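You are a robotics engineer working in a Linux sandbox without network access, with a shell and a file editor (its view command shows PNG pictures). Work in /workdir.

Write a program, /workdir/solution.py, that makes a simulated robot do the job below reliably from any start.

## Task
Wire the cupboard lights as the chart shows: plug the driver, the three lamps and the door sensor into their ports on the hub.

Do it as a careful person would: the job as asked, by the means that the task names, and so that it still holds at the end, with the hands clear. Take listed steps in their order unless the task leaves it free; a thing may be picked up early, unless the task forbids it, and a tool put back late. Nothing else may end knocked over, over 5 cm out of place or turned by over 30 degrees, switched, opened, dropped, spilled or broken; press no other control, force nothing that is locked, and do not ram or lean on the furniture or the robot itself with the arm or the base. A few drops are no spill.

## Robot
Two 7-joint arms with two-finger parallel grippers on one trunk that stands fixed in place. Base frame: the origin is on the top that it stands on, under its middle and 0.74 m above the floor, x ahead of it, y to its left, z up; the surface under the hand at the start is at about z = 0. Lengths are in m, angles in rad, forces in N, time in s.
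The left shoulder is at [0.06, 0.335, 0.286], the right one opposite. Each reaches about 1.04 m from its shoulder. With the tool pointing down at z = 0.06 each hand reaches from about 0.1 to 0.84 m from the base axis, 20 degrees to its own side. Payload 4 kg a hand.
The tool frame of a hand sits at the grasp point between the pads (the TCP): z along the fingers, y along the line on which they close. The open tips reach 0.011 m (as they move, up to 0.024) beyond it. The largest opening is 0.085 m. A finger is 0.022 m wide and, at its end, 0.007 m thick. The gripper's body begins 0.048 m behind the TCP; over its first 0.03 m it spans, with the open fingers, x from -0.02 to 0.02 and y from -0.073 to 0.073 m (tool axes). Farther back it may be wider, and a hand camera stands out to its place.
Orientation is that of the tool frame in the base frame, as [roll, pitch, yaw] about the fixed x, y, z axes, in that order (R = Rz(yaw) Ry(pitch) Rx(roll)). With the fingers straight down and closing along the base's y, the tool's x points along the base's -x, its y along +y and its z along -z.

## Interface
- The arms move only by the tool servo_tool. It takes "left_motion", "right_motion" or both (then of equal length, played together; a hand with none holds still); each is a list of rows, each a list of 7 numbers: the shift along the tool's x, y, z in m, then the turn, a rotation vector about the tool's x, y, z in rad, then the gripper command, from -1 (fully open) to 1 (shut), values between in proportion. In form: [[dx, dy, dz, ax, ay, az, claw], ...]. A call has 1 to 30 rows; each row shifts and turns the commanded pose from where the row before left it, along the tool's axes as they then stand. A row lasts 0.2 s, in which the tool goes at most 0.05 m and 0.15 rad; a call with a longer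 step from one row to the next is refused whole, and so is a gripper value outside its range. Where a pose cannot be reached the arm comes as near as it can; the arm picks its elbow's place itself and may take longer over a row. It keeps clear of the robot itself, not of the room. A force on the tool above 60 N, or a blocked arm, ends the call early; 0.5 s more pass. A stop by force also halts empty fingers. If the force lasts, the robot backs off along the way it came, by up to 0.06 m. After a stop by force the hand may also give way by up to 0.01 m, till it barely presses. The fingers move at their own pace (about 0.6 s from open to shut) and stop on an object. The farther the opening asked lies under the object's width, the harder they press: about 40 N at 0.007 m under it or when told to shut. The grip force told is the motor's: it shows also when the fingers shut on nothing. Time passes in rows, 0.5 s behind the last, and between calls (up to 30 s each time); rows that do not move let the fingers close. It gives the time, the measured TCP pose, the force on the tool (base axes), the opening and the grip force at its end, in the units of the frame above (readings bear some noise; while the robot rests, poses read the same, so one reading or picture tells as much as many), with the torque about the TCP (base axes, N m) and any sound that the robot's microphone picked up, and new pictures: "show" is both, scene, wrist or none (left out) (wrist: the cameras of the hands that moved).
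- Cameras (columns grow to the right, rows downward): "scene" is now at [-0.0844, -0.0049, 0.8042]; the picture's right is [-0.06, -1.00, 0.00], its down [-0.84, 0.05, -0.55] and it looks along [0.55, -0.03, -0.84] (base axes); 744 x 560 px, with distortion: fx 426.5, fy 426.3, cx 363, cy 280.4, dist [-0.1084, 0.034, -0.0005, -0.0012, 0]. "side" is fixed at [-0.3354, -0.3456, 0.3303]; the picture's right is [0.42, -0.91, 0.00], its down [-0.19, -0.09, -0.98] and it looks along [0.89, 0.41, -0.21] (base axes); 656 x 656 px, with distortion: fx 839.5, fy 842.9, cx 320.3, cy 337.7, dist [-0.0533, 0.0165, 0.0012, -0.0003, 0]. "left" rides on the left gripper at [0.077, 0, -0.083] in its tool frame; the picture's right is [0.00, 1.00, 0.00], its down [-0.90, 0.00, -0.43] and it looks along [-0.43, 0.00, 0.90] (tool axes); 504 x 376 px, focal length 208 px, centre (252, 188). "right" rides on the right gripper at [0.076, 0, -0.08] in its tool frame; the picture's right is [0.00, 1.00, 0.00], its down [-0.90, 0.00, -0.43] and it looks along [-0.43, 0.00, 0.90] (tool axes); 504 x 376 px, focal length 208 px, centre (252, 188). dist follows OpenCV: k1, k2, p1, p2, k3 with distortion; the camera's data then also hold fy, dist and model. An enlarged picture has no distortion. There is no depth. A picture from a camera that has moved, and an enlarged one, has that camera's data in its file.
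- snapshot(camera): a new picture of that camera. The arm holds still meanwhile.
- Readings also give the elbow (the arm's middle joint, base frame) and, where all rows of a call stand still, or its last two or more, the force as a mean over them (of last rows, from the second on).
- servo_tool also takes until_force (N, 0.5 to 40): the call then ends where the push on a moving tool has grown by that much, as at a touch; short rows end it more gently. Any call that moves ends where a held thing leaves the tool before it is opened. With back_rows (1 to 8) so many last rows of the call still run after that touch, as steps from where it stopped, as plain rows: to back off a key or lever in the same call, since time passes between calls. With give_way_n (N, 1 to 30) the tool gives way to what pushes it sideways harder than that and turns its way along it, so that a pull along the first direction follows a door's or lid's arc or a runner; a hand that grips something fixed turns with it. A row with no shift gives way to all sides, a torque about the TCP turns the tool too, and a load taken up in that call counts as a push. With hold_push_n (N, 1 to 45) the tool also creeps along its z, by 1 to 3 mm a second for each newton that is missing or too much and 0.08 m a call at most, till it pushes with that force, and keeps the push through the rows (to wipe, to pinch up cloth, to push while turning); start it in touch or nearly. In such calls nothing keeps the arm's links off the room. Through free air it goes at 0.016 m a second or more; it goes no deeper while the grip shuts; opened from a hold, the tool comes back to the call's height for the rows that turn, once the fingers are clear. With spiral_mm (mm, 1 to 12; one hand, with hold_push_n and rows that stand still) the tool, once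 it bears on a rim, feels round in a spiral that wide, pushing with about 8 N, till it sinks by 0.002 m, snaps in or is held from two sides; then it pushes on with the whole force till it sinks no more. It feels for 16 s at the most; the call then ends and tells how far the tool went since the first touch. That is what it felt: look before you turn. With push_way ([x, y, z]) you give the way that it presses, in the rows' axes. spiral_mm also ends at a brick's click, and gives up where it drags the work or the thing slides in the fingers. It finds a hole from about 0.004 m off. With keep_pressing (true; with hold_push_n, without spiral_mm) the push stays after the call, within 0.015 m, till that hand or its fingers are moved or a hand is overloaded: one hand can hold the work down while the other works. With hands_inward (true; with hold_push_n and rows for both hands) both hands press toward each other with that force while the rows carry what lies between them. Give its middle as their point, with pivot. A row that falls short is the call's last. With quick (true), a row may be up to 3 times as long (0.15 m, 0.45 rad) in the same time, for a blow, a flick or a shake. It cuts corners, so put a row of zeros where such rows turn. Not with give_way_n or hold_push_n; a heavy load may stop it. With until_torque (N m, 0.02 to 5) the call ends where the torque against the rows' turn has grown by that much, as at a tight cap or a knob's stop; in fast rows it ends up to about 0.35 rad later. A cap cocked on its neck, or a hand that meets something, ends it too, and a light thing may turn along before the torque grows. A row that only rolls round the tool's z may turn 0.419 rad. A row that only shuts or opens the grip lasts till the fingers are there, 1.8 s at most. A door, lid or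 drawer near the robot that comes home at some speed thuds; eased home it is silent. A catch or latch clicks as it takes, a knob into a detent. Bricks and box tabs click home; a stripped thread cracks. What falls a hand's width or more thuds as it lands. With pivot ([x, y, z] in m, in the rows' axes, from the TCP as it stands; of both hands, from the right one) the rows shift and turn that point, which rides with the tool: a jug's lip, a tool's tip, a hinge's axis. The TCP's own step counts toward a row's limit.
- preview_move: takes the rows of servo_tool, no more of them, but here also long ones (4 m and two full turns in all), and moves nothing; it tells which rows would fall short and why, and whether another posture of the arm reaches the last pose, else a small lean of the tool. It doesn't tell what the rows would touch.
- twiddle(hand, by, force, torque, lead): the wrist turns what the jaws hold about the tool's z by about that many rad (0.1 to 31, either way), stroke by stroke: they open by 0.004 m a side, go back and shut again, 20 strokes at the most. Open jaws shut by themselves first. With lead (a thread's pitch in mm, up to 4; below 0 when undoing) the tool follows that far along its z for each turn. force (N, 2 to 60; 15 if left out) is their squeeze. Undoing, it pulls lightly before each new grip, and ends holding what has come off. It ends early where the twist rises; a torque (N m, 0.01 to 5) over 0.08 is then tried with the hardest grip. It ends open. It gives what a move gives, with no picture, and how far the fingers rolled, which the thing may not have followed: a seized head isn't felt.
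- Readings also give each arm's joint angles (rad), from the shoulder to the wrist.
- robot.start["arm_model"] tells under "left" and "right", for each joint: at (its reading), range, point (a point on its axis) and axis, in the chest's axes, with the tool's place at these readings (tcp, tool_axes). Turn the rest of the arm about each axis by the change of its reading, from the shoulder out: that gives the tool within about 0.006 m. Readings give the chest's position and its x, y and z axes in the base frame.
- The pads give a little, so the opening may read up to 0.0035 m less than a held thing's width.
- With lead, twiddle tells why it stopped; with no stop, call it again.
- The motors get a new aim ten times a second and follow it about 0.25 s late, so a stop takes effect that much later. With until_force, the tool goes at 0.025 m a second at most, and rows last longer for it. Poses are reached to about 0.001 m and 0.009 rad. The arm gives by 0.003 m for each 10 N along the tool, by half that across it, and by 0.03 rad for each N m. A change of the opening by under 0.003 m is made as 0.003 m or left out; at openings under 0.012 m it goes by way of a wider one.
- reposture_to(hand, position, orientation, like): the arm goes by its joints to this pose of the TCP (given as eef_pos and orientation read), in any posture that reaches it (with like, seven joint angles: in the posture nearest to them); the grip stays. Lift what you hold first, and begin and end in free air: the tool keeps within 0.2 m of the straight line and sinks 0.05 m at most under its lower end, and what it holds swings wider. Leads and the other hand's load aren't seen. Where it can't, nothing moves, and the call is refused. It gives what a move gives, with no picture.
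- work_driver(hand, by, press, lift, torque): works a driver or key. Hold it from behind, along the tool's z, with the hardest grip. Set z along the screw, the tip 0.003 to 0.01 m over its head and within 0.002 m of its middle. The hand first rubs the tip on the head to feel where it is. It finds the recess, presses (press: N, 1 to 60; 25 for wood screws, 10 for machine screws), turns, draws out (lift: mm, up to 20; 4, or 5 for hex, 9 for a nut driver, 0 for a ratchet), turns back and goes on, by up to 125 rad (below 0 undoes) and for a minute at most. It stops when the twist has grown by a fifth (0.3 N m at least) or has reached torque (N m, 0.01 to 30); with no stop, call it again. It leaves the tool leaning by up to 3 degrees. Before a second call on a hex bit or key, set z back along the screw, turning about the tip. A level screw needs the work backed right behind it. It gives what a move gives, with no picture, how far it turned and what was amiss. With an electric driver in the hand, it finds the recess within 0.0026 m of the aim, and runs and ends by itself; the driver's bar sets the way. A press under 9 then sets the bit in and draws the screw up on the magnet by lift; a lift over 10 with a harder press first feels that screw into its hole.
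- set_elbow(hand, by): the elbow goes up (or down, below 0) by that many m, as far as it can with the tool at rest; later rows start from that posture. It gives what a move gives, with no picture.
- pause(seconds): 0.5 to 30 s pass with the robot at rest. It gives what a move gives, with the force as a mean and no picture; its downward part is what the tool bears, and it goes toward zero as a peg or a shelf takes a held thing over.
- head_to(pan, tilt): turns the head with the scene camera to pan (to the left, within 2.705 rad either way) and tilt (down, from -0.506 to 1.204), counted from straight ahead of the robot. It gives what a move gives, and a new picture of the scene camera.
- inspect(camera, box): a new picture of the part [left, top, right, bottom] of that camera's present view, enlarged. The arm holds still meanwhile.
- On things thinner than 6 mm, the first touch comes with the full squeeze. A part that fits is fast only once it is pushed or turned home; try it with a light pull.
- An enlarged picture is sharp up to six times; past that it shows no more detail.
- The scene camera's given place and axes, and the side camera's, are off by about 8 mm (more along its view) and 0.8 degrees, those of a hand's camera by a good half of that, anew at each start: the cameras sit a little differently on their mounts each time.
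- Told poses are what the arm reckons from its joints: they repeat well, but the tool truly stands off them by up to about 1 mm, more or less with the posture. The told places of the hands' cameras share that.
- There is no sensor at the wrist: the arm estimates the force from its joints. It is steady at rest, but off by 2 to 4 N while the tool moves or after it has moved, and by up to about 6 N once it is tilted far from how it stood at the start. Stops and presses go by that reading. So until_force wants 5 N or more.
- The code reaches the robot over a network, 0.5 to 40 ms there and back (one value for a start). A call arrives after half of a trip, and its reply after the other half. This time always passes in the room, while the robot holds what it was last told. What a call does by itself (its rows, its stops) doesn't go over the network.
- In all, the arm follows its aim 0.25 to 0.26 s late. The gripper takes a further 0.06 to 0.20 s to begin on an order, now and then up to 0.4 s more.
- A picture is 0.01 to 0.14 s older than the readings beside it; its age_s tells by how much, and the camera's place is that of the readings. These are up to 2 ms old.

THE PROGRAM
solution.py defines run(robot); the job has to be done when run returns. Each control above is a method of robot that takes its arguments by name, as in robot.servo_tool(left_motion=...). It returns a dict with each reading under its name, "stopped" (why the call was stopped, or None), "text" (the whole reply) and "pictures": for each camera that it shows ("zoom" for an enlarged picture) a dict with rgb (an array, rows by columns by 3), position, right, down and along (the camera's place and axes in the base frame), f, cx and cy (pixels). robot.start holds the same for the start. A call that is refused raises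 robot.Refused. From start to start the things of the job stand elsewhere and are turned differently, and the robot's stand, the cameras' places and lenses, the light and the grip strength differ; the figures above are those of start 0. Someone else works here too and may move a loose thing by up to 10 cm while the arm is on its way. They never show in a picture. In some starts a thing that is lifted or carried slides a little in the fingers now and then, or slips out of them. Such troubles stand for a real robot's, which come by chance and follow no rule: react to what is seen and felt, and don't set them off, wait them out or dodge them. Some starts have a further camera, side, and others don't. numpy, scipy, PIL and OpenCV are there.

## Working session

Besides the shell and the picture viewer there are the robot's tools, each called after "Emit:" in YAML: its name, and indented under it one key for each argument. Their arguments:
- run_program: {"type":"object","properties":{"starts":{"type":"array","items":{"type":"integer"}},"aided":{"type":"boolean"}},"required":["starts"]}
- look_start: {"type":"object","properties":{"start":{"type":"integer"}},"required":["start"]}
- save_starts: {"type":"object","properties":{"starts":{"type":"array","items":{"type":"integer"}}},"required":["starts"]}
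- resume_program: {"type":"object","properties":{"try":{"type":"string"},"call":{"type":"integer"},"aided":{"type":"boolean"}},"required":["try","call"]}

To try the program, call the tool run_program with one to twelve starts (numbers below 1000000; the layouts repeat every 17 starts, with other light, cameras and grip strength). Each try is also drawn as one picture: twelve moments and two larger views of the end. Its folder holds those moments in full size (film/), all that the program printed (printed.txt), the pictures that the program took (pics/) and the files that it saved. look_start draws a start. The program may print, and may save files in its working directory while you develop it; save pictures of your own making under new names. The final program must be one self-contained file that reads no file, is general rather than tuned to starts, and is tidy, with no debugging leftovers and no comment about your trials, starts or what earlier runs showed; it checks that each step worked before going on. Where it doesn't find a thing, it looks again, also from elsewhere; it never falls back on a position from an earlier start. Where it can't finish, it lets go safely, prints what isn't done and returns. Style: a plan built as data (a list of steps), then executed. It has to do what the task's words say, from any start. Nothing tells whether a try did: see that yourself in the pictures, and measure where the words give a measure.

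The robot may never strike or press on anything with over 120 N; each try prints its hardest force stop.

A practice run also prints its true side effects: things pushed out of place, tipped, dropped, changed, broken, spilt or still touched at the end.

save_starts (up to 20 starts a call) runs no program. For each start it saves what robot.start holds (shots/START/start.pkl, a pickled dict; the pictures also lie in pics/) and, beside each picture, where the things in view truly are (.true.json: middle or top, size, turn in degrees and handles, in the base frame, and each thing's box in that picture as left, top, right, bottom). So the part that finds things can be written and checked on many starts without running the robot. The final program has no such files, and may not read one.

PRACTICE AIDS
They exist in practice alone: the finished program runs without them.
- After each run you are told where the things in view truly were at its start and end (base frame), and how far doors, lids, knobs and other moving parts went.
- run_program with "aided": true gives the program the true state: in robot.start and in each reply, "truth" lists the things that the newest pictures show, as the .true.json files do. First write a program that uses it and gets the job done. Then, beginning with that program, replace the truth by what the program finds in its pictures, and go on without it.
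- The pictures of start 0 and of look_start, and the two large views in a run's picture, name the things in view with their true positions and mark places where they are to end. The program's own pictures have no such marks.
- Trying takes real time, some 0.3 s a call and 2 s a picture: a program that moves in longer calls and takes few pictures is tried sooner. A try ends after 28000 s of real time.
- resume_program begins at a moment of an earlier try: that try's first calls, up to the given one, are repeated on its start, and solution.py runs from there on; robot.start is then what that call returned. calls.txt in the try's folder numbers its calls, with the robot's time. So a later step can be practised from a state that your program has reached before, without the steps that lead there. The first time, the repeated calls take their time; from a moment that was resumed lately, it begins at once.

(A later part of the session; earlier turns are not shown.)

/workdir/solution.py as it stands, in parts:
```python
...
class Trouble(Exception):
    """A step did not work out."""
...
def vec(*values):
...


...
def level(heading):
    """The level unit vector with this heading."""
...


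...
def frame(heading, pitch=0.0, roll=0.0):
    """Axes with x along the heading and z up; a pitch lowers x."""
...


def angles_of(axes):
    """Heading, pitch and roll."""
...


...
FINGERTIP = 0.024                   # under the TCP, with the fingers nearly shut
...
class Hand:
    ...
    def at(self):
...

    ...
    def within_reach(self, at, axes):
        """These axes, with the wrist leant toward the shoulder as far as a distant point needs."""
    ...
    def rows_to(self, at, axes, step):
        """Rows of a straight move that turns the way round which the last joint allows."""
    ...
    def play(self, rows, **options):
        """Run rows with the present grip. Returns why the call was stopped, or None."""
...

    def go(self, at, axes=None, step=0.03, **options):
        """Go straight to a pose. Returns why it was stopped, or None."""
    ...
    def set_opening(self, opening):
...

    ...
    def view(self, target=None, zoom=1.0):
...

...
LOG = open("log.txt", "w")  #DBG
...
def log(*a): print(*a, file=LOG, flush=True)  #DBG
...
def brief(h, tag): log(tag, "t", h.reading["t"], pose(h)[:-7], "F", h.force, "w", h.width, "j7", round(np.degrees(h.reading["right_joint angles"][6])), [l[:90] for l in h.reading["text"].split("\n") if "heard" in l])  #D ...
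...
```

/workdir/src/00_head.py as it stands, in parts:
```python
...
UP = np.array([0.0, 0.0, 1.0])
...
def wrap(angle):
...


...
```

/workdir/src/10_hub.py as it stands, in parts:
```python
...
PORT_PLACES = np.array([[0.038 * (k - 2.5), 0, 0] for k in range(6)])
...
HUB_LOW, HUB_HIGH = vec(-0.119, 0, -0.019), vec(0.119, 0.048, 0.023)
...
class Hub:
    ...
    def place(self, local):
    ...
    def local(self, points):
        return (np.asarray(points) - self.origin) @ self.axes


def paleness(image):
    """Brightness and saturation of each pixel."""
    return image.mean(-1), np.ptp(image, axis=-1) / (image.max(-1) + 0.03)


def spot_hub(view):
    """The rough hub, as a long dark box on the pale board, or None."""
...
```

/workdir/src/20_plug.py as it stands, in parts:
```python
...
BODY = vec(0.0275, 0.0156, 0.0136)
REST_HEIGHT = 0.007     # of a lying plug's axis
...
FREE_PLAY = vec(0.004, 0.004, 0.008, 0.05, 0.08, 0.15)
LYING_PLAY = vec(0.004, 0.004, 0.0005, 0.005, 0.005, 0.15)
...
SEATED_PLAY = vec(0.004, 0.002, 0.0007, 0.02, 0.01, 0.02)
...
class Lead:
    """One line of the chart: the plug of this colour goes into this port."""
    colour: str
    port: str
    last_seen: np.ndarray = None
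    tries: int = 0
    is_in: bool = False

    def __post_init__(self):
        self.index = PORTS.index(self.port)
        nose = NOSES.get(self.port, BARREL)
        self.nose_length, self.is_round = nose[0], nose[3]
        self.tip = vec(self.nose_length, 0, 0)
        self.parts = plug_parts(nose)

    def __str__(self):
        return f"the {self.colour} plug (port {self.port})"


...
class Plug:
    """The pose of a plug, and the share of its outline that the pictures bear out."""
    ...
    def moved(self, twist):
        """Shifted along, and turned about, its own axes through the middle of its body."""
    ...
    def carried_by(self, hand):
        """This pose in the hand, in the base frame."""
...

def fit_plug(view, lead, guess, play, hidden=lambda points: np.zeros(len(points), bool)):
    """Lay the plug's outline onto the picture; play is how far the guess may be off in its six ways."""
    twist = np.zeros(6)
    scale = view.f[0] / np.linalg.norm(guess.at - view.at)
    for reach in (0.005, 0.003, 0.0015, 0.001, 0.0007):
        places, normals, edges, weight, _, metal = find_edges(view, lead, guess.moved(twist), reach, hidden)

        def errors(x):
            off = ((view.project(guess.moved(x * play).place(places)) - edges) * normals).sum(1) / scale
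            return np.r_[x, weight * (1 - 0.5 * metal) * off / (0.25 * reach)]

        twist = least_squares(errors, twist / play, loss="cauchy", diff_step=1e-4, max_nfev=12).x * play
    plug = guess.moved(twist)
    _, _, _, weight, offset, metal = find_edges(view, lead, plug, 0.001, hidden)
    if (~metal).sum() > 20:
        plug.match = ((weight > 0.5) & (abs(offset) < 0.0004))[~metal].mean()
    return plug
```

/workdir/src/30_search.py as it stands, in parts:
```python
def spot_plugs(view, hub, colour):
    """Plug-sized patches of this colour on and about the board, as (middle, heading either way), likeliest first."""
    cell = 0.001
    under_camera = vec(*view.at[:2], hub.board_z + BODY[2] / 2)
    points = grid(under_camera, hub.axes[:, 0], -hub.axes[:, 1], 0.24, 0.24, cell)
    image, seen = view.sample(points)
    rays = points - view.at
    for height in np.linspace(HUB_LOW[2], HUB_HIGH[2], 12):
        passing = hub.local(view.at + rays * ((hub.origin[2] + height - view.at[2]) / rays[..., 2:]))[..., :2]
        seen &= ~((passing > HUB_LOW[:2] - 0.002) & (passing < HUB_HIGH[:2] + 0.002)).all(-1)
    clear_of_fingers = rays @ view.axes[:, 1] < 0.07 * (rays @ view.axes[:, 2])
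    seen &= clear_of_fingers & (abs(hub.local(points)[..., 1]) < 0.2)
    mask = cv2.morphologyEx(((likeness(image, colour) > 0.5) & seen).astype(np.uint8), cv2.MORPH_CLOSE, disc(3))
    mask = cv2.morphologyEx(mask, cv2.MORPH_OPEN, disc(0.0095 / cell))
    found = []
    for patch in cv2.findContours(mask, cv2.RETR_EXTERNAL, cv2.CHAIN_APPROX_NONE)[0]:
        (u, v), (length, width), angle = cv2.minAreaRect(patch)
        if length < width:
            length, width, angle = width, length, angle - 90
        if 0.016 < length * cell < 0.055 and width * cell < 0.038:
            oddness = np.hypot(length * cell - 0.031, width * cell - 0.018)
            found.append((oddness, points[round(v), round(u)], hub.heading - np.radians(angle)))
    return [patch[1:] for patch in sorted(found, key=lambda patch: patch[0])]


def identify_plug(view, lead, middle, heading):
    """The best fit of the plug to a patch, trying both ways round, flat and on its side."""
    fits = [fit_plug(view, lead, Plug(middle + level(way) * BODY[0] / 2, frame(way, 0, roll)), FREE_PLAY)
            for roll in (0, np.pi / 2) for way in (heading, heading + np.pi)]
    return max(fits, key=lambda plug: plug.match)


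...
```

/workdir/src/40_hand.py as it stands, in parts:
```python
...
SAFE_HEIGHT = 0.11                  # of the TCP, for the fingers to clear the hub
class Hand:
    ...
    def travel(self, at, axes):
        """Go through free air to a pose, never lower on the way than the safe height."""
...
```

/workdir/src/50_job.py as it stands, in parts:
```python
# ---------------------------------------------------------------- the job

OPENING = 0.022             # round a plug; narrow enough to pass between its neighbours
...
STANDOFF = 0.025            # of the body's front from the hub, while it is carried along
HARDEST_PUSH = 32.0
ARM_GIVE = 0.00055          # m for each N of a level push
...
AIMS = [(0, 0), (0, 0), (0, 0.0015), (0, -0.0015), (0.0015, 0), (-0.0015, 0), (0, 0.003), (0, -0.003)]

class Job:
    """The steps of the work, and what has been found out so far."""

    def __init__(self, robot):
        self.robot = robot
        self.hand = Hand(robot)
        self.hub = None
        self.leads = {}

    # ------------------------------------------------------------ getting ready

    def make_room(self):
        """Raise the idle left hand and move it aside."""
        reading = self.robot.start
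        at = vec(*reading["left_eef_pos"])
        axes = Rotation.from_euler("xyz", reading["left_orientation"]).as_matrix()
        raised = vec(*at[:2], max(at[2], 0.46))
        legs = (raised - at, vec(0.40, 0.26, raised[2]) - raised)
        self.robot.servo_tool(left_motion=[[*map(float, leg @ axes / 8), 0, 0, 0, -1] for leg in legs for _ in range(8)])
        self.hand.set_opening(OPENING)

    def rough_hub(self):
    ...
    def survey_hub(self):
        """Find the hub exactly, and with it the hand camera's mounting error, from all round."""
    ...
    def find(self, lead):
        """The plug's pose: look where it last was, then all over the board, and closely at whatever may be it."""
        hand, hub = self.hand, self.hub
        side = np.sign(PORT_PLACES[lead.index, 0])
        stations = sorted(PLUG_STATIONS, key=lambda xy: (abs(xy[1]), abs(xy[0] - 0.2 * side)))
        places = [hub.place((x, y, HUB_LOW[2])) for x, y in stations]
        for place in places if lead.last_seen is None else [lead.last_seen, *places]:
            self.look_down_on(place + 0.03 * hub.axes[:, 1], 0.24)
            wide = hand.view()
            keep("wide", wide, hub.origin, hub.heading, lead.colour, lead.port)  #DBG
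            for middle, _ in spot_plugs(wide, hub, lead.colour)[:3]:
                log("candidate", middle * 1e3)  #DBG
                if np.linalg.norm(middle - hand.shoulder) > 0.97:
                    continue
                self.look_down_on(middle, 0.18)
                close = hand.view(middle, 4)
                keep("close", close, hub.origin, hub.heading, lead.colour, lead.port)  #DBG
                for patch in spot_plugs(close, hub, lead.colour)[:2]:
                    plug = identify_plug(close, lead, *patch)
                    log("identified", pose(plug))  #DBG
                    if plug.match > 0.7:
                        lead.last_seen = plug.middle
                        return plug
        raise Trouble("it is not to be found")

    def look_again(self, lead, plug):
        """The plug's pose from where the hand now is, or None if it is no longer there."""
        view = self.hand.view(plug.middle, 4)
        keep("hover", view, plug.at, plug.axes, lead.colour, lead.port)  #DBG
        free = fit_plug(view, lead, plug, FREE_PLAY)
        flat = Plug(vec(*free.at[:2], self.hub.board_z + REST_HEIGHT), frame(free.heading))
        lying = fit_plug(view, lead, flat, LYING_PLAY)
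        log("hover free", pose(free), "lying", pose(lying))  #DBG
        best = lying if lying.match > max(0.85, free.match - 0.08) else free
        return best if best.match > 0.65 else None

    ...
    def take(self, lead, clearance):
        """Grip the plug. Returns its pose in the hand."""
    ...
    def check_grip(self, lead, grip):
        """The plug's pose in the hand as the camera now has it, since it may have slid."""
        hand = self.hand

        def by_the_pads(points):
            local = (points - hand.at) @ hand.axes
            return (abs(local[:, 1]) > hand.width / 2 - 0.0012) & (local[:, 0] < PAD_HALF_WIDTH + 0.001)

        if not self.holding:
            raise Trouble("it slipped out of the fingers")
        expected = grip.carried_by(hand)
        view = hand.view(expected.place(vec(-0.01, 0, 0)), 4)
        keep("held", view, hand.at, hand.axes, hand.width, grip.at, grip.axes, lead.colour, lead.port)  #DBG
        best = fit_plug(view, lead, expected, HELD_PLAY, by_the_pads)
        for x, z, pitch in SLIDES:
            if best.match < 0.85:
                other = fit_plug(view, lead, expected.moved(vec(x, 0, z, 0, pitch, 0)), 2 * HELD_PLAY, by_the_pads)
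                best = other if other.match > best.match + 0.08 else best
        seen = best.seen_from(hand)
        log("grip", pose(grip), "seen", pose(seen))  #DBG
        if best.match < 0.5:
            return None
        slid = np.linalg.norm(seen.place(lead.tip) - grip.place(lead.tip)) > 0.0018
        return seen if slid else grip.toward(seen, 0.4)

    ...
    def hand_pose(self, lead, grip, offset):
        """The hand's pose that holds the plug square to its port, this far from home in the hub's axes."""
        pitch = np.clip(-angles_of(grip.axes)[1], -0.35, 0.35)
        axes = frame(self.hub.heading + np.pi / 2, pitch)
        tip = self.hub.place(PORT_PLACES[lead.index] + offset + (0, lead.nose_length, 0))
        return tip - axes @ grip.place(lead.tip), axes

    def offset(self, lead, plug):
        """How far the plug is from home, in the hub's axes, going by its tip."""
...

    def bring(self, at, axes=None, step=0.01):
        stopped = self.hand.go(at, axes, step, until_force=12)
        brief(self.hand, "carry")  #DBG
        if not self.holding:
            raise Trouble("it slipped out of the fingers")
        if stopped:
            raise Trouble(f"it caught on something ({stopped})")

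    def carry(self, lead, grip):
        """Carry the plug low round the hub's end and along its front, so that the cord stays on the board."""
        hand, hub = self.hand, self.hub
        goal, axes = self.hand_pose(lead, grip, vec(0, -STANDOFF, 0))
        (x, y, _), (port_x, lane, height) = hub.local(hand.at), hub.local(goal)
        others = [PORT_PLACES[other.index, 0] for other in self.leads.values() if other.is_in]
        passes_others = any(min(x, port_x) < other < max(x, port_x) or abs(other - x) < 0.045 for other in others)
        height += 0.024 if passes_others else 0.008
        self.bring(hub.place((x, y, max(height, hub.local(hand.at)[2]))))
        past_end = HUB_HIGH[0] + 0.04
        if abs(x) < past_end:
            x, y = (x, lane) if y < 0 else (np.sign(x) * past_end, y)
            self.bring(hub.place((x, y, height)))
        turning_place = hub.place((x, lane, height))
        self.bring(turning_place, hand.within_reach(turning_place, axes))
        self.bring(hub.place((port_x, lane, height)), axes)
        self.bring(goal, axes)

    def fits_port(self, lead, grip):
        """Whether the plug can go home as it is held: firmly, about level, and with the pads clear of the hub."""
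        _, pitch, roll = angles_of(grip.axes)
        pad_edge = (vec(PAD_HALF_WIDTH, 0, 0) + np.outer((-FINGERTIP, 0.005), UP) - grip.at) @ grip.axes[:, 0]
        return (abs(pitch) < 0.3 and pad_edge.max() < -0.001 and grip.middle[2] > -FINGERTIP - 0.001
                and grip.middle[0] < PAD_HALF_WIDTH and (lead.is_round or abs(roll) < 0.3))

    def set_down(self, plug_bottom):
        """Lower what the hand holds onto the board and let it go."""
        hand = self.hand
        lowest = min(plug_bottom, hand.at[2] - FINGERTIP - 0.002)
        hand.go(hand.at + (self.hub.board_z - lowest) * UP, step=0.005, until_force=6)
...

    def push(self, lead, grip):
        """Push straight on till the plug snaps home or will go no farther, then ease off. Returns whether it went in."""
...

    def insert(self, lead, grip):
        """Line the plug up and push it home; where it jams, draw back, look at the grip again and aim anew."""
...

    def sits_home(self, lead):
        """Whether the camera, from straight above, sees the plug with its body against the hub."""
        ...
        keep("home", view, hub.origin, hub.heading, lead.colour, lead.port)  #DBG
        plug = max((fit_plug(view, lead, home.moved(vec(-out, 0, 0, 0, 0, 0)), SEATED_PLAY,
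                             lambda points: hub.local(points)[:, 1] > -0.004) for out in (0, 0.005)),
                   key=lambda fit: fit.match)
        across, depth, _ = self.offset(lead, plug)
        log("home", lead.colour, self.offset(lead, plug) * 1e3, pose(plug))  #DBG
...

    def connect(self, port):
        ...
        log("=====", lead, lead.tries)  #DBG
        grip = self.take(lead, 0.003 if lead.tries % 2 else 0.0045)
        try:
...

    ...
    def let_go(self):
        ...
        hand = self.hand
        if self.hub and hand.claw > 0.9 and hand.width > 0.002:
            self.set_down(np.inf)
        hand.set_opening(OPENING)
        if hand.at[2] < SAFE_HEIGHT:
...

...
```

View /workdir/v/m.png

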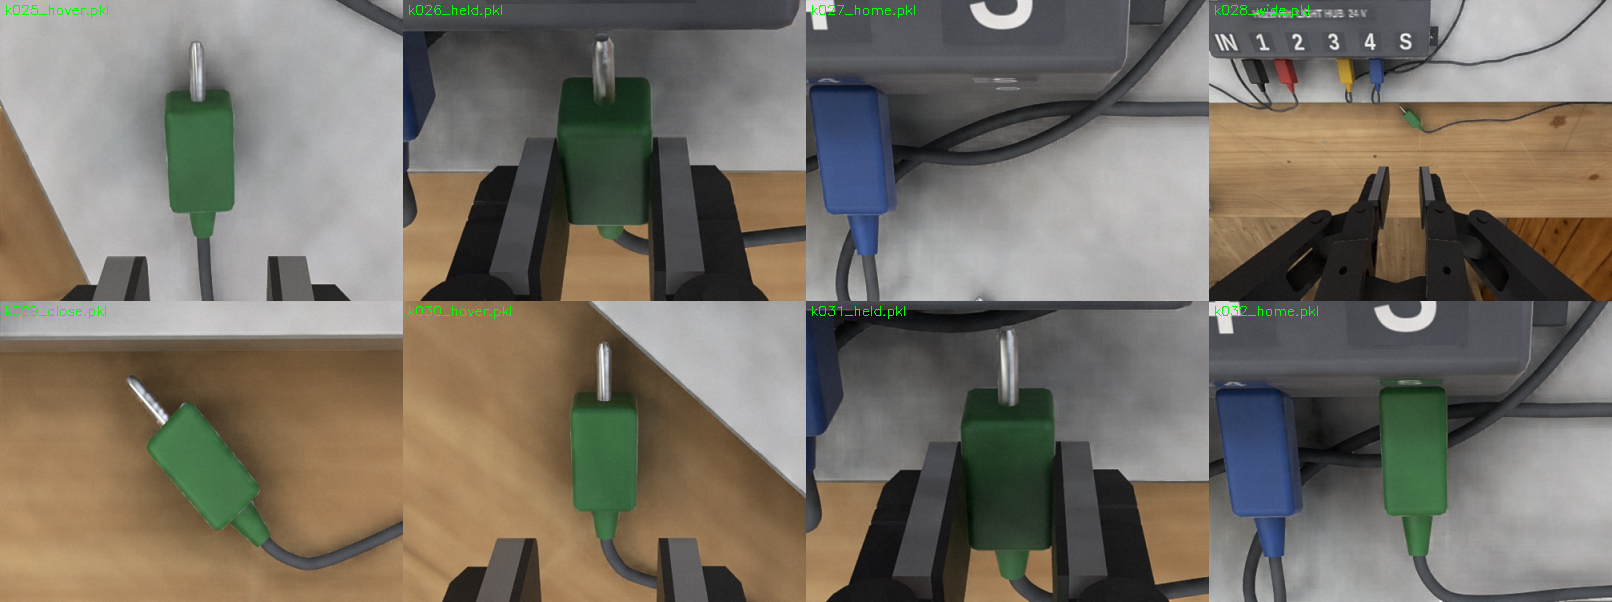

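```bash
cd /workdir; python - <<'E'
def sub(f,*pairs):
    s=open(f).read()
    for a,b in pairs:
        assert s.count(a)==1,(f,a,s.count(a))
        s=s.replace(a,b)
    open(f,'w').write(s)
open('dev/ed.py','w').write('''def sub(f,*pairs):
    f='/workdir/src/'+f; s=open(f).read()
    for a,b in pairs:
        if isinstance(a,tuple):
            i=s.index(a[0]); j=s.index(a[1],i) if a[1] else len(s); s=s[:i]+b+s[j:]
        else:
            assert s.count(a)==1,(f,a,s.count(a))
            s=s.replace(a,b)
    open(f,'w').write(s)
''')
import sys; sys.path.insert(0,'dev')
from ed import sub
sub('10_hub.py',('''        return (np.asarray(points) - self.origin) @ self.axes
''','''        return (np.asarray(points) - self.origin) @ self.axes

    def in_line(self, eye, points):
        """Whether the hub is in front of or behind each point, as seen from the eye."""
        start = self.local(eye)
        ways = self.local(points) - start + 1e-9
        low, high = (HUB_LOW - 0.002 - start) / ways, (HUB_HIGH + 0.002 - start) / ways
        return np.minimum(low, high).max(-1) < np.maximum(low, high).min(-1)
'''))
sub('30_search.py',(('    for height in np.linspace','    clear_of_fingers'),''),
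 ('''    seen &= clear_of_fingers & (abs''','''    seen &= clear_of_fingers & ~hub.in_line(view.at, points) & (abs'''),
 (('def identify_plug','# ------'),'''def fit_by_hub(view, hub, lead, guess, play):
    """Fit a plug that the hub may partly hide."""
    return fit_plug(view, lead, guess, play, lambda points: hub.in_line(view.at, points))


def identify_plug(view, hub, lead, middle, heading):
    """The best fit of the plug to a patch, trying both ways round, flat and on its side."""
    guesses = [Plug(middle + level(way) * BODY[0] / 2, frame(way, 0, roll))
               for roll in (0, np.pi / 2) for way in (heading, heading + np.pi)]
    return max((fit_by_hub(view, hub, lead, guess, FREE_PLAY) for guess in guesses), key=lambda plug: plug.match)


'''))
sub('20_plug.py',("hidden=lambda points: np.zeros(len(points), bool))","hidden)"),
 ('''    last_seen: np.ndarray = None
''','''    first_seen: "Plug" = None
    last_seen: np.ndarray = None
'''))
sub('50_job.py',
 ("identify_plug(close, lead, *patch)","identify_plug(close, hub, lead, *patch)"),
 ("                        lead.last_seen = plug.middle\n","                        lead.first_seen, lead.last_seen = lead.first_seen or plug, plug.middle\n"),
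 ("fit_plug(view, lead, plug, FREE_PLAY)","fit_by_hub(view, self.hub, lead, plug, FREE_PLAY)"),
 ("fit_plug(view, lead, flat, LYING_PLAY)","fit_by_hub(view, self.hub, lead, flat, LYING_PLAY)"),
 (('    def carry(self','    def fits_port'),'''    def carry(self, lead, grip, goal, goal_axes):
        """Carry the plug low, round the hub's end and along its front, so that the cord stays on the board."""
        hand, hub = self.hand, self.hub
        before_port, square = self.hand_pose(lead, grip, vec(0, -STANDOFF, 0))
        (x, y, z), (_, lane, height), (goal_x, goal_y, _) = hub.local([hand.at, before_port, goal])
        others = [PORT_PLACES[other.index, 0] for other in self.leads.values() if other.is_in]
        passes_others = any(min(x, goal_x) < other < max(x, goal_x) or abs(other - x) < 0.045 for other in others)
        height += 0.024 if passes_others else 0.008
        legs = [(x, y, hand.axes)]
        if abs(x) < PAST_HUB:
            x, y = (x, lane) if y < 0 else (np.sign(x) * PAST_HUB, y)
            legs.append((x, y, hand.axes))
        legs += [(x, lane, square), (goal_x, lane, square)]
        if abs(goal_x) > HUB_HIGH[0]:
            legs.append((goal_x, goal_y, goal_axes))
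        for x, y, axes in legs:
            self.bring(hub.place((x, y, height)), axes)
        self.bring(goal, goal_axes)

    def put_back(self, lead, grip):
        """Lay the plug down about where it first lay, but in easy reach and away from the board's edge."""
        hub = self.hub
        x, y, _ = hub.local(lead.first_seen.middle)
        x = min(x, -PAST_HUB) if x < 0 else np.clip(x, PAST_HUB, 0.22)
        axes = frame(lead.first_seen.heading, levelling_pitch(grip))
        middle = hub.place((x, max(y, -0.02), HUB_LOW[2] + REST_HEIGHT + 0.015))
        self.carry(lead, grip, middle - axes @ grip.middle, axes)
        self.set_down()

    def set_down(self):
        """Lower the hand till what it holds touches, and let go."""
        self.hand.go(vec(*self.hand.at[:2], self.hub.board_z + FINGERTIP + 0.002), step=0.004, until_force=6)
        self.hand.set_opening(OPENING)

'''),
 (('    def set_down(self, plug_bottom)','    def push('),''),
 ('''        pitch = np.clip(-angles_of(grip.axes)[1], -0.35, 0.35)
        axes = frame(self.hub.heading + np.pi / 2, pitch)
''','''        axes = frame(self.hub.heading + np.pi / 2, levelling_pitch(grip))
'''),
 ('''    def bring(self, at, axes=None, step=0.01):
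        stopped = self.hand.go(at, axes, step, until_force=12)
''','''    def bring(self, at, axes):
        stopped = self.hand.go(at, self.hand.within_reach(at, axes), step=0.01, until_force=12)
'''),
 ('''class Job:
''','''def levelling_pitch(grip):
    """The pitch of the hand that levels the plug in it, as far as the fingertips allow."""
    return np.clip(-angles_of(grip.axes)[1], -0.35, 0.35)


class Job:
'''),
 ('''HARDEST_PUSH''' ''' = 32.0
''','''PAST_HUB = HUB_HIGH[0] + 0.04   # where there is room to turn a plug
HARDEST_PUSH = 32.0
'''),
 ('''        if best.match < 0.5:
            return None
''','''        if best.match < 0.5:
            raise Trouble("it cannot be made out in the fingers")
'''),
 (('    def insert(self','    def sits_home'),'''    def insert(self, lead):
        """Line the plug up and push it home; where it jams, draw back, look at the grip again and aim anew."""
        hand = self.hand
        for across, up in AIMS:
            self.grip = grip = self.check_grip(lead, self.grip)
            if not self.fits_port(lead, grip):
                raise Trouble("it has to be gripped anew")
            for gap in (0.007, 0.0035):
                hand.go(*self.hand_pose(lead, grip, vec(across, -lead.nose_length - gap, up)), step=0.005)
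            if self.push(lead, grip):
                return
            depth = self.offset(lead, grip.carried_by(hand))[1]
            hand.go(hand.at - self.hub.axes[:, 1] * (STANDOFF + depth), step=0.004)
        raise Trouble("it does not go in")

'''),
 ('''        plug = max((fit_plug(view, lead, home.moved(vec(-out, 0, 0, 0, 0, 0)), SEATED_PLAY,
                             lambda points: hub.local(points)[:, 1] > -0.004) for out in (0, 0.005)),
                   key=lambda fit: fit.match)
''','''        guesses = [home.moved(vec(-out, 0, 0, 0, 0, 0)) for out in (0, 0.005)]
        plug = max((fit_by_hub(view, hub, lead, guess, SEATED_PLAY) for guess in guesses), key=lambda fit: fit.match)
'''),
 (('        grip = self.take(lead','        hand.set_opening(OPENING)\n        lead.is_in'),'''        self.grip = self.take(lead, 0.003 if lead.tries % 2 else 0.0045)
        try:
            across, depth, up = self.offset(lead, self.grip.carried_by(hand))
            if np.hypot(across, up) < 0.004 and depth > -lead.nose_length:
                self.push(lead, self.grip)
            else:
                self.carry(lead, self.grip, *self.hand_pose(lead, self.grip, vec(0, -STANDOFF, 0)))
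                self.insert(lead)
        except Trouble:
            if self.holding:
                self.put_back(lead, self.grip)
            raise
        finally:
            lead.last_seen = self.grip.carried_by(hand).middle
'''),
 ('''        if self.hub and hand.claw > 0.9 and hand.width > 0.002:
            self.set_down(np.inf)
''','''        if self.hub and hand.claw > 0.9 and hand.width > 0.002:
            self.set_down()
'''),
 ('''        self.leads = {}
''','''        self.leads = {}
        self.grip = None    # the pose in the hand of the plug last taken
'''),
)
E
cat > dev/inject.py <<'E'
# practice only: drop each plug once or twice on its way, to rehearse the recovery
_rng = np.random.default_rng(int(abs(hash(LOG.name + __import__("os").getcwd())) % 10000))
_bring, _connect, _find = Job.bring, Job.connect, Job.find
_NAMES = dict(zip(["black", "red", "yellow", "blue", "green"], ["driver", "left lamp", "middle lamp", "right lamp", "sensor"]))
def connect(self, port):
    lead = self.leads.get(port)
    self.doom = _rng.choice([2, 3, 3, 4]) if lead and lead.tries < DROPS else 99
    _connect(self, port)
def bring(self, at, axes):
    self.doom -= 1
    if self.doom == 0:
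        h = self.hand
        rows = h.rows_to(at, h.within_reach(at, axes), 0.01)
        rows = rows[:max(1, int(len(rows) * _rng.uniform(0.2, 1)))][:30]
        h.play(rows, until_force=12); brief(h, "INJECT"); h.set_opening(0.026); h.set_opening(0)
        raise Trouble("injected drop")
    _bring(self, at, axes)
def find(self, lead):
    try:
        return _find(self, lead)
    finally:
        if lead.tries > 1:
            log("TRUTH", [(t["centre"], (t["yaw"] + 270) % 360 - 180, t.get("tilt"), t["foot_top_z"]) for t in self.hand.robot.snapshot(camera="right").get("truth", []) if t["name"] == _NAMES[lead.colour] + " plug"])
Job.bring, Job.connect, Job.find = bring, connect, find
DROPS = 1
E
cat > build.py <<'E'
import sys,glob,re
final='final' in sys.argv
parts=[open(f).read().strip('\n') for f in sorted(glob.glob('/workdir/src/*.py'))+[a for a in sys.argv[1:] if a.endswith('.py')]]
if final: parts=['\n'.join(l for l in p.split('\n') if not l.endswith('#DBG')) for p in parts]
open('/workdir/solution.py','w').write('\n\n\n'.join(p for p in parts if p.strip())+'\n')
compile(open('/workdir/solution.py').read(),'s','exec')
E
python build.py dev/inject.py
```

```text
(no output)
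```

Emit:
run_program:
  starts: [1,2,3]
  aided: true

```text
start 1: the program ran to its end; ended at 384 s after 320 calls; force stops 0; side effects: none; picture: runs/010_start1/film.png
truly, at the start (base frame, m): driver lead middle [0.148, -0.034, 0.02]; driver plug middle [0.208, -0.101, 0.025], turned -86.0 degrees; left lamp lead middle [0.355, 0.021, 0.02]; left lamp plug middle [0.251, -0.073, 0.025], turned 177.0 degrees; middle lamp lead middle [0.649, 0.059, 0.02]; middle lamp plug middle [0.621, -0.076, 0.025], turned 176.0 degrees; right lamp lead middle [0.77, -0.018, 0.02]; right lamp plug middle [0.658, -0.057, 0.025], turned 179.0 degrees; sensor lead middle [0.925, -0.036, 0.02]; sensor plug middle [0.778, -0.084, 0.025], turned 86.0 degrees; wiring chart middle [0.47, 0.27, 0.133], turned -9.0 degrees
truly, at the end (base frame, m): driver lead middle [0.253, -0.073, 0.022]; driver plug middle [0.335, -0.085, 0.037], turned 0.0 degrees; left lamp lead middle [0.343, -0.043, 0.027]; left lamp plug middle [0.373, -0.084, 0.037], turned 0.0 degrees; middle lamp lead middle [0.536, -0.048, 0.023]; middle lamp plug middle [0.449, -0.084, 0.037], turned 0.0 degrees; right lamp lead middle [0.62, -0.067, 0.022]; right lamp plug middle [0.487, -0.084, 0.037], turned 0.0 degrees; sensor lead middle [0.755, -0.113, 0.023]; sensor plug middle [0.525, -0.082, 0.037], turned 0.0 degrees; wiring chart middle [0.47, 0.27, 0.133], turned -9.0 degrees
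The chart shows: the black plug (port IN), the red plug (port 1), the yellow plug (port 3), the blue plug (port 4), the green plug (port S)
wire port IN: injected drop
wire port 1: injected drop
wire port 1: the fingers did not get it
wire port 3: injected drop
wire port 4: injected drop
wire port S: injected drop
All five plugs are in their ports.

start 2: the program ran to its end; ended at 614 s after 506 calls; force stops 0; side effects: none; picture: runs/010_start2/film.png
truly, at the start (base frame, m): driver lead middle [0.131, -0.007, 0.02]; driver plug middle [0.166, -0.06, 0.025], turned -82.0 degrees; left lamp lead middle [0.352, 0.025, 0.02]; left lamp plug middle [0.258, -0.063, 0.025], turned -171.0 degrees; middle lamp lead middle [0.645, 0.067, 0.02]; middle lamp plug middle [0.621, -0.061, 0.025], turned -175.0 degrees; right lamp lead middle [0.791, -0.02, 0.02]; right lamp plug middle [0.691, -0.063, 0.025], turned 175.0 degrees; sensor lead middle [0.903, -0.052, 0.02]; sensor plug middle [0.728, -0.119, 0.025], turned 86.0 degrees; wiring chart middle [0.489, 0.292, 0.133], turned -6.0 degrees
truly, at the end (base frame, m): driver lead middle [0.241, -0.076, 0.02]; driver plug middle [0.329, -0.094, 0.025], turned -20.0 degrees; left lamp lead middle [0.329, -0.039, 0.022]; left lamp plug middle [0.342, -0.113, 0.026], turned -40.0 degrees; middle lamp lead middle [0.534, -0.048, 0.023]; middle lamp plug middle [0.449, -0.084, 0.037], turned 0.0 degrees; right lamp lead middle [0.618, -0.069, 0.022]; right lamp plug middle [0.487, -0.084, 0.037], turned 0.0 degrees; sensor lead middle [0.904, -0.059, 0.017]; sensor plug middle [0.732, -0.152, 0.007], turned 94.0 degrees; wiring chart middle [0.489, 0.292, 0.133], turned -6.0 degrees
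The chart shows: the black plug (port IN), the red plug (port 1), the yellow plug (port 3), the blue plug (port 4), the green plug (port S)
wire port IN: injected drop
wire port 1: injected drop
wire port 1: something is in the way of the fingers
wire port 1: something is in the way of the fingers
wire port 1: something is in the way of the fingers
wire port 1: something is in the way of the fingers
wire port 1: something is in the way of the fingers
wire port 1: something is in the way of the fingers
wire port 3: injected drop
wire port 4: injected drop
wire port S: something is in the way of the fingers
wire port S: something is in the way of the fingers
wire port S: something is in the way of the fingers
wire port S: something is in the way of the fingers
wire port S: something is in the way of the fingers
wire port S: something is in the way of the fingers
wire port S: something is in the way of the fingers
check port IN: something is in the way of the fingers
check port IN: something is in the way of the fingers
check port IN: something is in the way of the fingers
check port 1: something is in the way of the fingers
check port 1: something is in the way of the fingers
check port 1: something is in the way of the fingers
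check port S: something is in the way of the fingers
check port S: something is in the way of the fingers
check port S: something is in the way of the fingers
Not done: the black plug (port IN), the red plug (port 1), the green plug (port S)

start 3: the program ran to its end; ended at 606 s after 517 calls; force stops 0; side effects: none; picture: runs/010_start3/film.png
truly, at the start (base frame, m): driver lead middle [0.138, -0.017, 0.02]; driver plug middle [0.188, -0.072, 0.025], turned -83.0 degrees; left lamp lead middle [0.348, 0.027, 0.02]; left lamp plug middle [0.24, -0.052, 0.025], turned 177.0 degrees; middle lamp lead middle [0.643, 0.05, 0.02]; middle lamp plug middle [0.616, -0.083, 0.025], turned -172.0 degrees; right lamp lead middle [0.783, -0.022, 0.02]; right lamp plug middle [0.668, -0.068, 0.025], turned 171.0 degrees; sensor lead middle [0.906, -0.046, 0.02]; sensor plug middle [0.741, -0.117, 0.025], turned 78.0 degrees; wiring chart middle [0.547, 0.283, 0.133], turned -2.0 degrees
truly, at the end (base frame, m): driver lead middle [0.243, -0.076, 0.02]; driver plug middle [0.334, -0.094, 0.025], turned -20.0 degrees; left lamp lead middle [0.33, -0.043, 0.022]; left lamp plug middle [0.35, -0.111, 0.026], turned -28.0 degrees; middle lamp lead middle [0.534, -0.048, 0.023]; middle lamp plug middle [0.449, -0.084, 0.037], turned 0.0 degrees; right lamp lead middle [0.74, -0.076, 0.02]; right lamp plug middle [0.676, -0.151, 0.009], turned -101.0 degrees; sensor lead middle [0.757, -0.111, 0.024]; sensor plug middle [0.525, -0.082, 0.037], turned 1.0 degrees; wiring chart middle [0.547, 0.283, 0.133], turned -2.0 degrees
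The chart shows: the black plug (port IN), the red plug (port 1), the yellow plug (port 3), the blue plug (port 4), the green plug (port S)
wire port IN: injected drop
wire port 1: injected drop
wire port 1: something is in the way of the fingers
wire port 1: something is in the way of the fingers
wire port 1: something is in the way of the fingers
wire port 1: something is in the way of the fingers
wire port 1: something is in the way of the fingers
wire port 1: something is in the way of the fingers
wire port 3: injected drop
wire port 4: injected drop
wire port 4: something is in the way of the fingers
wire port 4: something is in the way of the fingers
wire port 4: something is in the way of the fingers
wire port 4: something is in the way of the fingers
wire port 4: something is in the way of the fingers
wire port 4: something is in the way of the fingers
wire port S: injected drop
check port IN: something is in the way of the fingers
check port IN: something is in the way of the fingers
check port IN: something is in the way of the fingers
check port 1: something is in the way of the fingers
check port 1: something is in the way of the fingers
check port 1: something is in the way of the fingers
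check port 4: something is in the way of the fingers
check port 4: something is in the way of the fingers
check port 4: something is in the way of the fingers
Not done: the black plug (port IN), the red plug (port 1), the blue plug (port 4)
```

```bash
cd /workdir; for d in runs/010*; do echo "## $d"; grep -E '^(INJECT|TRUTH|TROUBLE|=====|ident)' $d/log.txt | grep -v 'injected' | awk '/ 1$/{skip=1;next} /^ident/&&skip{skip=0;next} {print}' | cut -c1-110 | head -40; done
```

```text
## runs/010_start1
INJECT t 59.4 [ 276.2 -118.5   64.7] [89.7  0.8  0.3] F [-0.6  1.1 -2. ] w 0.016 j7 21 []
===== the black plug (port IN) 2
identified [285.5 -95.9  24.9] [56.  -0.7 -0.3] m=0.99
TRUTH [([0.281, -0.103, 0.025], 56.0, 90, [0.018, 0.032])]
INJECT t 121.7 [ 335.2 -118.5   80.6] [90.  -0.1  0.1] F [-1.1 -0.7 -1.9] w 0.016 j7 17 []
===== the red plug (port 1) 2
identified [ 338.2 -112.5   63.6] [ 42.9 -18.6  94.1] m=0.79
TRUTH [([0.331, -0.119, 0.044], 45.0, 103, [0.031, 0.056])]
TROUBLE wire port 1 the fingers did not get it
===== the red plug (port 1) 3
identified [ 338.7 -116.3   41. ] [37.4 -8.6  5. ] m=0.94
TRUTH [([0.332, -0.121, 0.043], 40.0, 103, [0.031, 0.055])]
INJECT t 206.2 [ 449.  -118.5   57.5] [90.1 -0.1 -0.3] F [ 0.2 -0.4 -2.2] w 0.016 j7 26 []
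===== the yellow plug (port 3) 2
identified [471.4 -93.6  25.9] [96.7 10.5 -0.5] m=0.97
TRUTH [([0.473, -0.102, 0.027], 97.0, 80, [0.016, 0.037])]
INJECT t 260.3 [657.8 -86.7  64.6] [10.  -0.2  0. ] F [-0.2 -1.3  0.3] w 0.016 j7 -26 []
===== the blue plug (port 4) 2
identified [ 671.2 -101.1   24.9] [-37.   -0.   -0.2] m=1.00
TRUTH [([0.665, -0.096, 0.025], -37.0, 90, [0.018, 0.032])]
INJECT t 338.2 [ 524.4 -115.4   57.8] [89.8 10.8 -0.1] F [ 0.7 -0.4 -1. ] w 0.016 j7 28 []
===== the green plug (port S) 2
identified [ 523.5 -105.4   25. ] [121.8   0.2  -1.6] m=1.00
TRUTH [([0.527, -0.111, 0.025], 122.0, 90, [0.018, 0.032])]
## runs/010_start2
INJECT t 62.7 [ 295.8 -118.3   65. ] [90.   0.5 -0. ] F [-0.6 -0.1  0.4] w 0.0161 j7 22 []
===== the black plug (port IN) 2
identified [295.4 -86.5  24.9] [68.5 -1.  -0.7] m=0.99
TRUTH [([0.293, -0.095, 0.025], 68.0, 90, [0.018, 0.032])]
INJECT t 124.4 [ 354.  -119.3   81.4] [90.1 -0.5  0. ] F [-1.2 -1.5 -1. ] w 0.0161 j7 20 []
===== the red plug (port 1) 2
identified [ 358.4 -107.6   31.6] [ 52.   -3.2 100.2] m=0.90
TRUTH [([0.353, -0.114, 0.027], 53.0, 87, [0.017, 0.037])]
TROUBLE wire port 1 something is in the way of the fingers
===== the red plug (port 1) 3
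identified [ 359.5 -106.2   25.3] [51.9  2.5 -0.2] m=1.00
TRUTH [([0.353, -0.113, 0.025], 52.0, 89, [0.018, 0.033])]
TROUBLE wire port 1 something is in the way of the fingers
===== the red plug (port 1) 4
identified [ 350.3 -105.    23.4] [52.4 12.9 -0. ] m=1.00
TRUTH [([0.346, -0.111, 0.027], 52.0, 80, [0.016, 0.037])]
TROUBLE wire port 1 something is in the way of the fingers
===== the red plug (port 1) 5
identified [ 348.2 -106.7   25.1] [50.7  5.9 -0.5] m=0.99
TRUTH [([0.343, -0.113, 0.026], 50.0, 85, [0.017, 0.034])]
TROUBLE wire port 1 something is in the way of the fingers
===== the red plug (port 1) 6
identified [ 347.8 -106.8   26. ] [50.8  4.  -0.1] m=1.00
TRUTH [([0.343, -0.113, 0.026], 50.0, 86, [0.017, 0.034])]
TROUBLE wire port 1 something is in the way of the fingers
===== the red plug (port 1) 7
identified [ 348.1 -106.7   25.3] [50.7  6.1 -0.5] m=1.00
TRUTH [([0.343, -0.113, 0.026], 51.0, 85, [0.017, 0.034])]
TROUBLE wire port 1 something is in the way of the fingers
INJECT t 225.9 [619.7 -79.8  65.3] [-11.2  -0.1  -0.2] F [ 0.7 -0.4 -1.2] w 0.0161 j7 -43 []
===== the yellow plug (port 3) 2
identified [633.4 -95.6  26.4] [-62.6  -0.9   0.4] m=1.00
TRUTH [([0.629, -0.088, 0.025], -63.0, 90, [0.018, 0.032])]
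INJECT t 300.1 [ 692.9 -108.9   65.6] [62.8 -0.6 -0.1] F [ 0.4 -0.3 -1.2] w 0.0161 j7 29 []
===== the blue plug (port 4) 2
identified [ 721.4 -103.6   25.2] [5.  0.7 0.4] m=0.99
TRUTH [([0.713, -0.104, 0.025], 5.0, 90, [0.018, 0.032])]
TROUBLE wire port S something is in the way of the fingers
===== the green plug (port S) 2
identified [ 725.  -152.7    9.6] [-175.8   -1.5    1.9] m=0.98
## runs/010_start3
INJECT t 54.2 [179.6 -85.4  63.2] [32.3  0.1  0.2] F [-0.1  2.7  1.9] w 0.016 j7 -26 []
===== the black plug (port IN) 2
identified [195.7 -77.   17.6] [ 7.2 22.8  0.2] m=0.86
TRUTH [([0.188, -0.078, 0.025], 8.0, 90, [0.018, 0.032])]
INJECT t 127.5 [ 365.1 -119.5   79.7] [89.9  0.2 -0.1] F [-2.4  1.   1.7] w 0.016 j7 21 []
===== the red plug (port 1) 2
identified [355.2 -96.8  25.5] [74.5  0.1 97.1] m=0.75
TRUTH [([0.351, -0.106, 0.027], 75.0, 90, [0.018, 0.036])]
TROUBLE wire port 1 something is in the way of the fingers
===== the red plug (port 1) 3
identified [353.  -99.8  23.6] [64.5  1.1 -1.2] m=0.99
TRUTH [([0.349, -0.108, 0.025], 64.0, 90, [0.018, 0.032])]
TROUBLE wire port 1 something is in the way of the fingers
===== the red plug (port 1) 4
identified [352.8 -99.8  24.1] [64.4  0.5 -0.5] m=0.99
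TRUTH [([0.349, -0.108, 0.025], 64.0, 90, [0.018, 0.032])]
TROUBLE wire port 1 something is in the way of the fingers
===== the red plug (port 1) 5
identified [ 352.9 -100.    23.9] [64.4  0.4 -0.7] m=0.98
TRUTH [([0.349, -0.108, 0.025], 64.0, 90, [0.018, 0.032])]
TROUBLE wire port 1 something is in the way of the fingers
===== the red plug (port 1) 6
identified [352.4 -99.7  23. ] [64.4  1.8  1.1] m=0.98
TRUTH [([0.349, -0.108, 0.025], 64.0, 90, [0.018, 0.032])]
TROUBLE wire port 1 something is in the way of the fingers
===== the red plug (port 1) 7
identified [ 352.7 -100.    22.8] [64.4  2.1  1.4] m=0.98
TRUTH [([0.349, -0.108, 0.025], 64.0, 90, [0.018, 0.032])]
TROUBLE wire port 1 something is in the way of the fingers
INJECT t 230.8 [ 499.1 -118.3   63.1] [90.3  0.1 -0. ] F [1.9 1.4 2.9] w 0.016 j7 36 []
===== the yellow plug (port 3) 2
identified [ 543.8 -113.1   24.5] [17.   1.   1.6] m=0.98
TRUTH [([0.535, -0.116, 0.026], 18.0, 90, [0.018, 0.033])]
INJECT t 296.3 [ 631.7 -118.8   64.6] [90.2  0.  -0.2] F [0.  0.6 0.7] w 0.016 j7 48 []
===== the blue plug (port 4) 2
identified [ 685.1 -154.2    7.8] [-11.1   3.7  99.4] m=0.82
TRUTH [([0.676, -0.152, 0.01], -12.0, 76, [-0.002, 0.023])]
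TROUBLE wire port 4 something is in the way of the fingers
===== the blue plug (port 4) 3
identified [ 684.6 -154.     8.4] [-11.2   6.1  99.6] m=0.82
```

```bash
cd /workdir; cat > dev/x_drag.py <<'E'
def run(robot):
    job = Job(robot); job.make_room(); job.survey_hub(); h = job.hand; hub = job.hub
    job.leads = {p: Lead(c, p) for c, p in zip(["black", "red", "yellow", "blue", "green"], ["IN", "1", "3", "4", "S"])}
    def drag(lead, shift, off=0.0, across=0.0, force=5, turn_by=0):
        plug = job.find(lead)
        h.set_opening(0)
        top = plug.place(vec(-0.014 - off, across, 0)); top[2] = plug.middle[2] + 0.007
        ax = frame(plug.heading)
        h.travel(vec(*top[:2], SAFE_HEIGHT), ax); h.go(top + (FINGERTIP + 0.01) * UP, ax, step=0.01); brief(h, "above")
        h.go(top + (FINGERTIP - 0.006) * UP, step=0.003, until_force=force); brief(h, "touch")
        h.go(h.at + shift, frame(plug.heading + turn_by), step=0.005); brief(h, "dragged")
        h.go(h.at + 0.02 * UP); h.set_opening(OPENING)
        after = job.find(lead)
        log("RESULT", lead.colour, shift * 1e3, (after.middle - plug.middle) * 1e3, np.degrees(wrap(after.heading - plug.heading)))
    drag(job.leads["IN"], vec(0, 0.025, 0))
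    drag(job.leads["1"], vec(0, -0.03, 0), off=0.012)
    drag(job.leads["3"], vec(0.03, 0, 0), across=0.006)
    drag(job.leads["3"], vec(0, 0.02, 0), turn_by=0.6)
    lead = job.leads["4"]
    grip = job.take(lead, 0.003)
    h.go(h.at + 0.02 * UP); h.go(vec(0.68, -0.16, 0.065), frame(0)); h.go(vec(0.68, -0.16, 0.028), step=0.005, until_force=6); h.set_opening(OPENING)
    lead.last_seen = h.at
    drag(lead, vec(0, 0.02, 0))
    drag(lead, vec(0, -0.03, 0))
E
python build.py dev/x_drag.py
```

```text
(no output)
```

Emit:
run_program:
  starts: [0]
  aided: true

```text
start 0: the program ran to its end; ended at 194 s after 131 calls; force stops 0; side effects: none; picture: runs/011_start0/film.png
truly, at the start (base frame, m): driver lead middle [0.139, -0.021, 0.02]; driver plug middle [0.187, -0.087, 0.025], turned -91.0 degrees; left lamp lead middle [0.362, 0.03, 0.02]; left lamp plug middle [0.266, -0.051, 0.025], turned 178.0 degrees; middle lamp lead middle [0.635, 0.041, 0.02]; middle lamp plug middle [0.589, -0.093, 0.025], turned -179.0 degrees; right lamp lead middle [0.799, -0.021, 0.02]; right lamp plug middle [0.704, -0.075, 0.025], turned 173.0 degrees; sensor lead middle [0.927, -0.041, 0.02]; sensor plug middle [0.786, -0.1, 0.025], turned 80.0 degrees; wiring chart middle [0.556, 0.244, 0.133], turned 3.0 degrees
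truly, at the end (base frame, m): driver lead middle [0.139, -0.021, 0.02]; driver plug middle [0.187, -0.087, 0.025], turned -91.0 degrees; left lamp lead middle [0.362, 0.03, 0.02]; left lamp plug middle [0.266, -0.052, 0.025], turned 178.0 degrees; middle lamp lead middle [0.635, 0.042, 0.02]; middle lamp plug middle [0.591, -0.09, 0.025], turned -175.0 degrees; right lamp lead middle [0.741, -0.072, 0.02]; right lamp plug middle [0.696, -0.173, 0.008], turned -113.0 degrees; sensor lead middle [0.927, -0.041, 0.02]; sensor plug middle [0.786, -0.1, 0.025], turned 80.0 degrees; wiring chart middle [0.556, 0.244, 0.133], turned 3.0 degrees
```

```bash
cd /workdir; grep -E '^(touch|dragged|RESULT|ident)' runs/011_start0/log.txt | cut -c1-130
```

```text
identified [196.7 -86.7  25.7] [-1.1 -1.2  0.3] m=0.99
touch t 40.1 [182.2 -87.   55.9] [-1.3  0.1  0.1] F [-0.9 -1.5 -0.6] w 0.0 j7 -69 []
dragged t 41.6 [182.8 -61.1  56.1] [-1.2 -0.4  0.1] F [-0.9 -2.   0. ] w 0.0 j7 -71 []
identified [196.5 -86.8  25.7] [-1.1 -1.4 -0.1] m=0.99
RESULT black [ 0. 25.  0.] [-0.1 -0.1 -0.1] 0.03165069635423809
identified [265.6 -59.7  24.3] [-91.9   2.4  -0.3] m=1.00
touch t 62.2 [266.7 -33.2  55.6] [-92.    0.1  -0.2] F [-0.1 -1.6 -0.5] w 0.0 j7 -118 []
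dragged t 64.1 [266.7 -64.4  55.9] [-91.5  -0.2   0.1] F [ 0.6  0.9 -0.8] w 0.0 j7 -115 []
identified [266.2 -61.   24.6] [-91.9   2.5   0. ] m=1.00
RESULT red [  0. -30.   0.] [ 0.5 -1.4  0.3] 0.05038706279030739
identified [ 589.4 -101.4   25.9] [-89.   -0.6   0.8] m=1.00
touch t 90.4 [595.4 -87.3  55.8] [-89.2  -0.2   0.1] F [-1.6  0.2  0.7] w 0.0 j7 -88 []
dragged t 92.4 [625.7 -87.4  55.1] [-88.7   0.3  -0.4] F [ 0.3  0.1 -1.1] w 0.0 j7 -89 []
identified [ 589.7 -101.4   24.8] [-89.2   3.8   0.7] m=1.00
RESULT yellow [30.  0.  0.] [ 0.3 -0.  -0.1] -0.1285709624090654
identified [ 589.4 -101.2   26.8] [-89.2  -0.8  -0. ] m=1.00
touch t 116.2 [590.2 -86.4  55.8] [-89.    0.1  -0. ] F [-0.8 -0.5  0.2] w 0.0 j7 -87 []
dragged t 117.7 [590.3 -66.4  55.6] [-54.7  -0.1  -0. ] F [ 0.6 -0.6 -0.2] w 0.0 j7 -60 []
identified [592.1 -99.1  26.2] [-84.7  -0.3   1.3] m=1.00
RESULT yellow [ 0. 20.  0.] [ 1.6  2.1 -0.5] 4.470713932648982
identified [702.4 -84.   24.4] [-97.    2.9   0.3] m=1.00
identified [ 701.8 -165.3    8.2] [-18.5   4.8 101.2] m=0.91
touch t 164.3 [ 688.6 -160.4   37.8] [-18.1  -0.3  -0. ] F [ 0.7 -0.8  0.9] w 0.0 j7 -24 []
dragged t 165.6 [ 687.9 -140.8   37.2] [-18.6   0.2  -0.1] F [-0.5 -1.2 -1.3] w 0.0 j7 -26 []
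identified [ 703.4 -164.     7.7] [-17.2   6.1   0.9] m=0.93
RESULT blue [ 0. 20.  0.] [ 1.5  1.  -0.2] 1.235478001802516
identified [ 703.6 -164.     9.5] [-17.1   2.5 101.2] m=0.93
touch t 184.4 [ 689.7 -159.8   37.6] [-17.1   0.   -0.1] F [-1.5  0.   3.1] w 0.0 j7 -22 []
dragged t 186.2 [ 689.  -191.4   36.4] [-16.9   0.1   0. ] F [-0.4 -0.5  1.8] w 0.0 j7 -19 []
identified [ 705.1 -176.7   10.1] [-23.1   0.4 100.1] m=0.97
RESULT blue [  0. -30.   0.] [  2.  -11.3   0. ] -5.967376033914296
```

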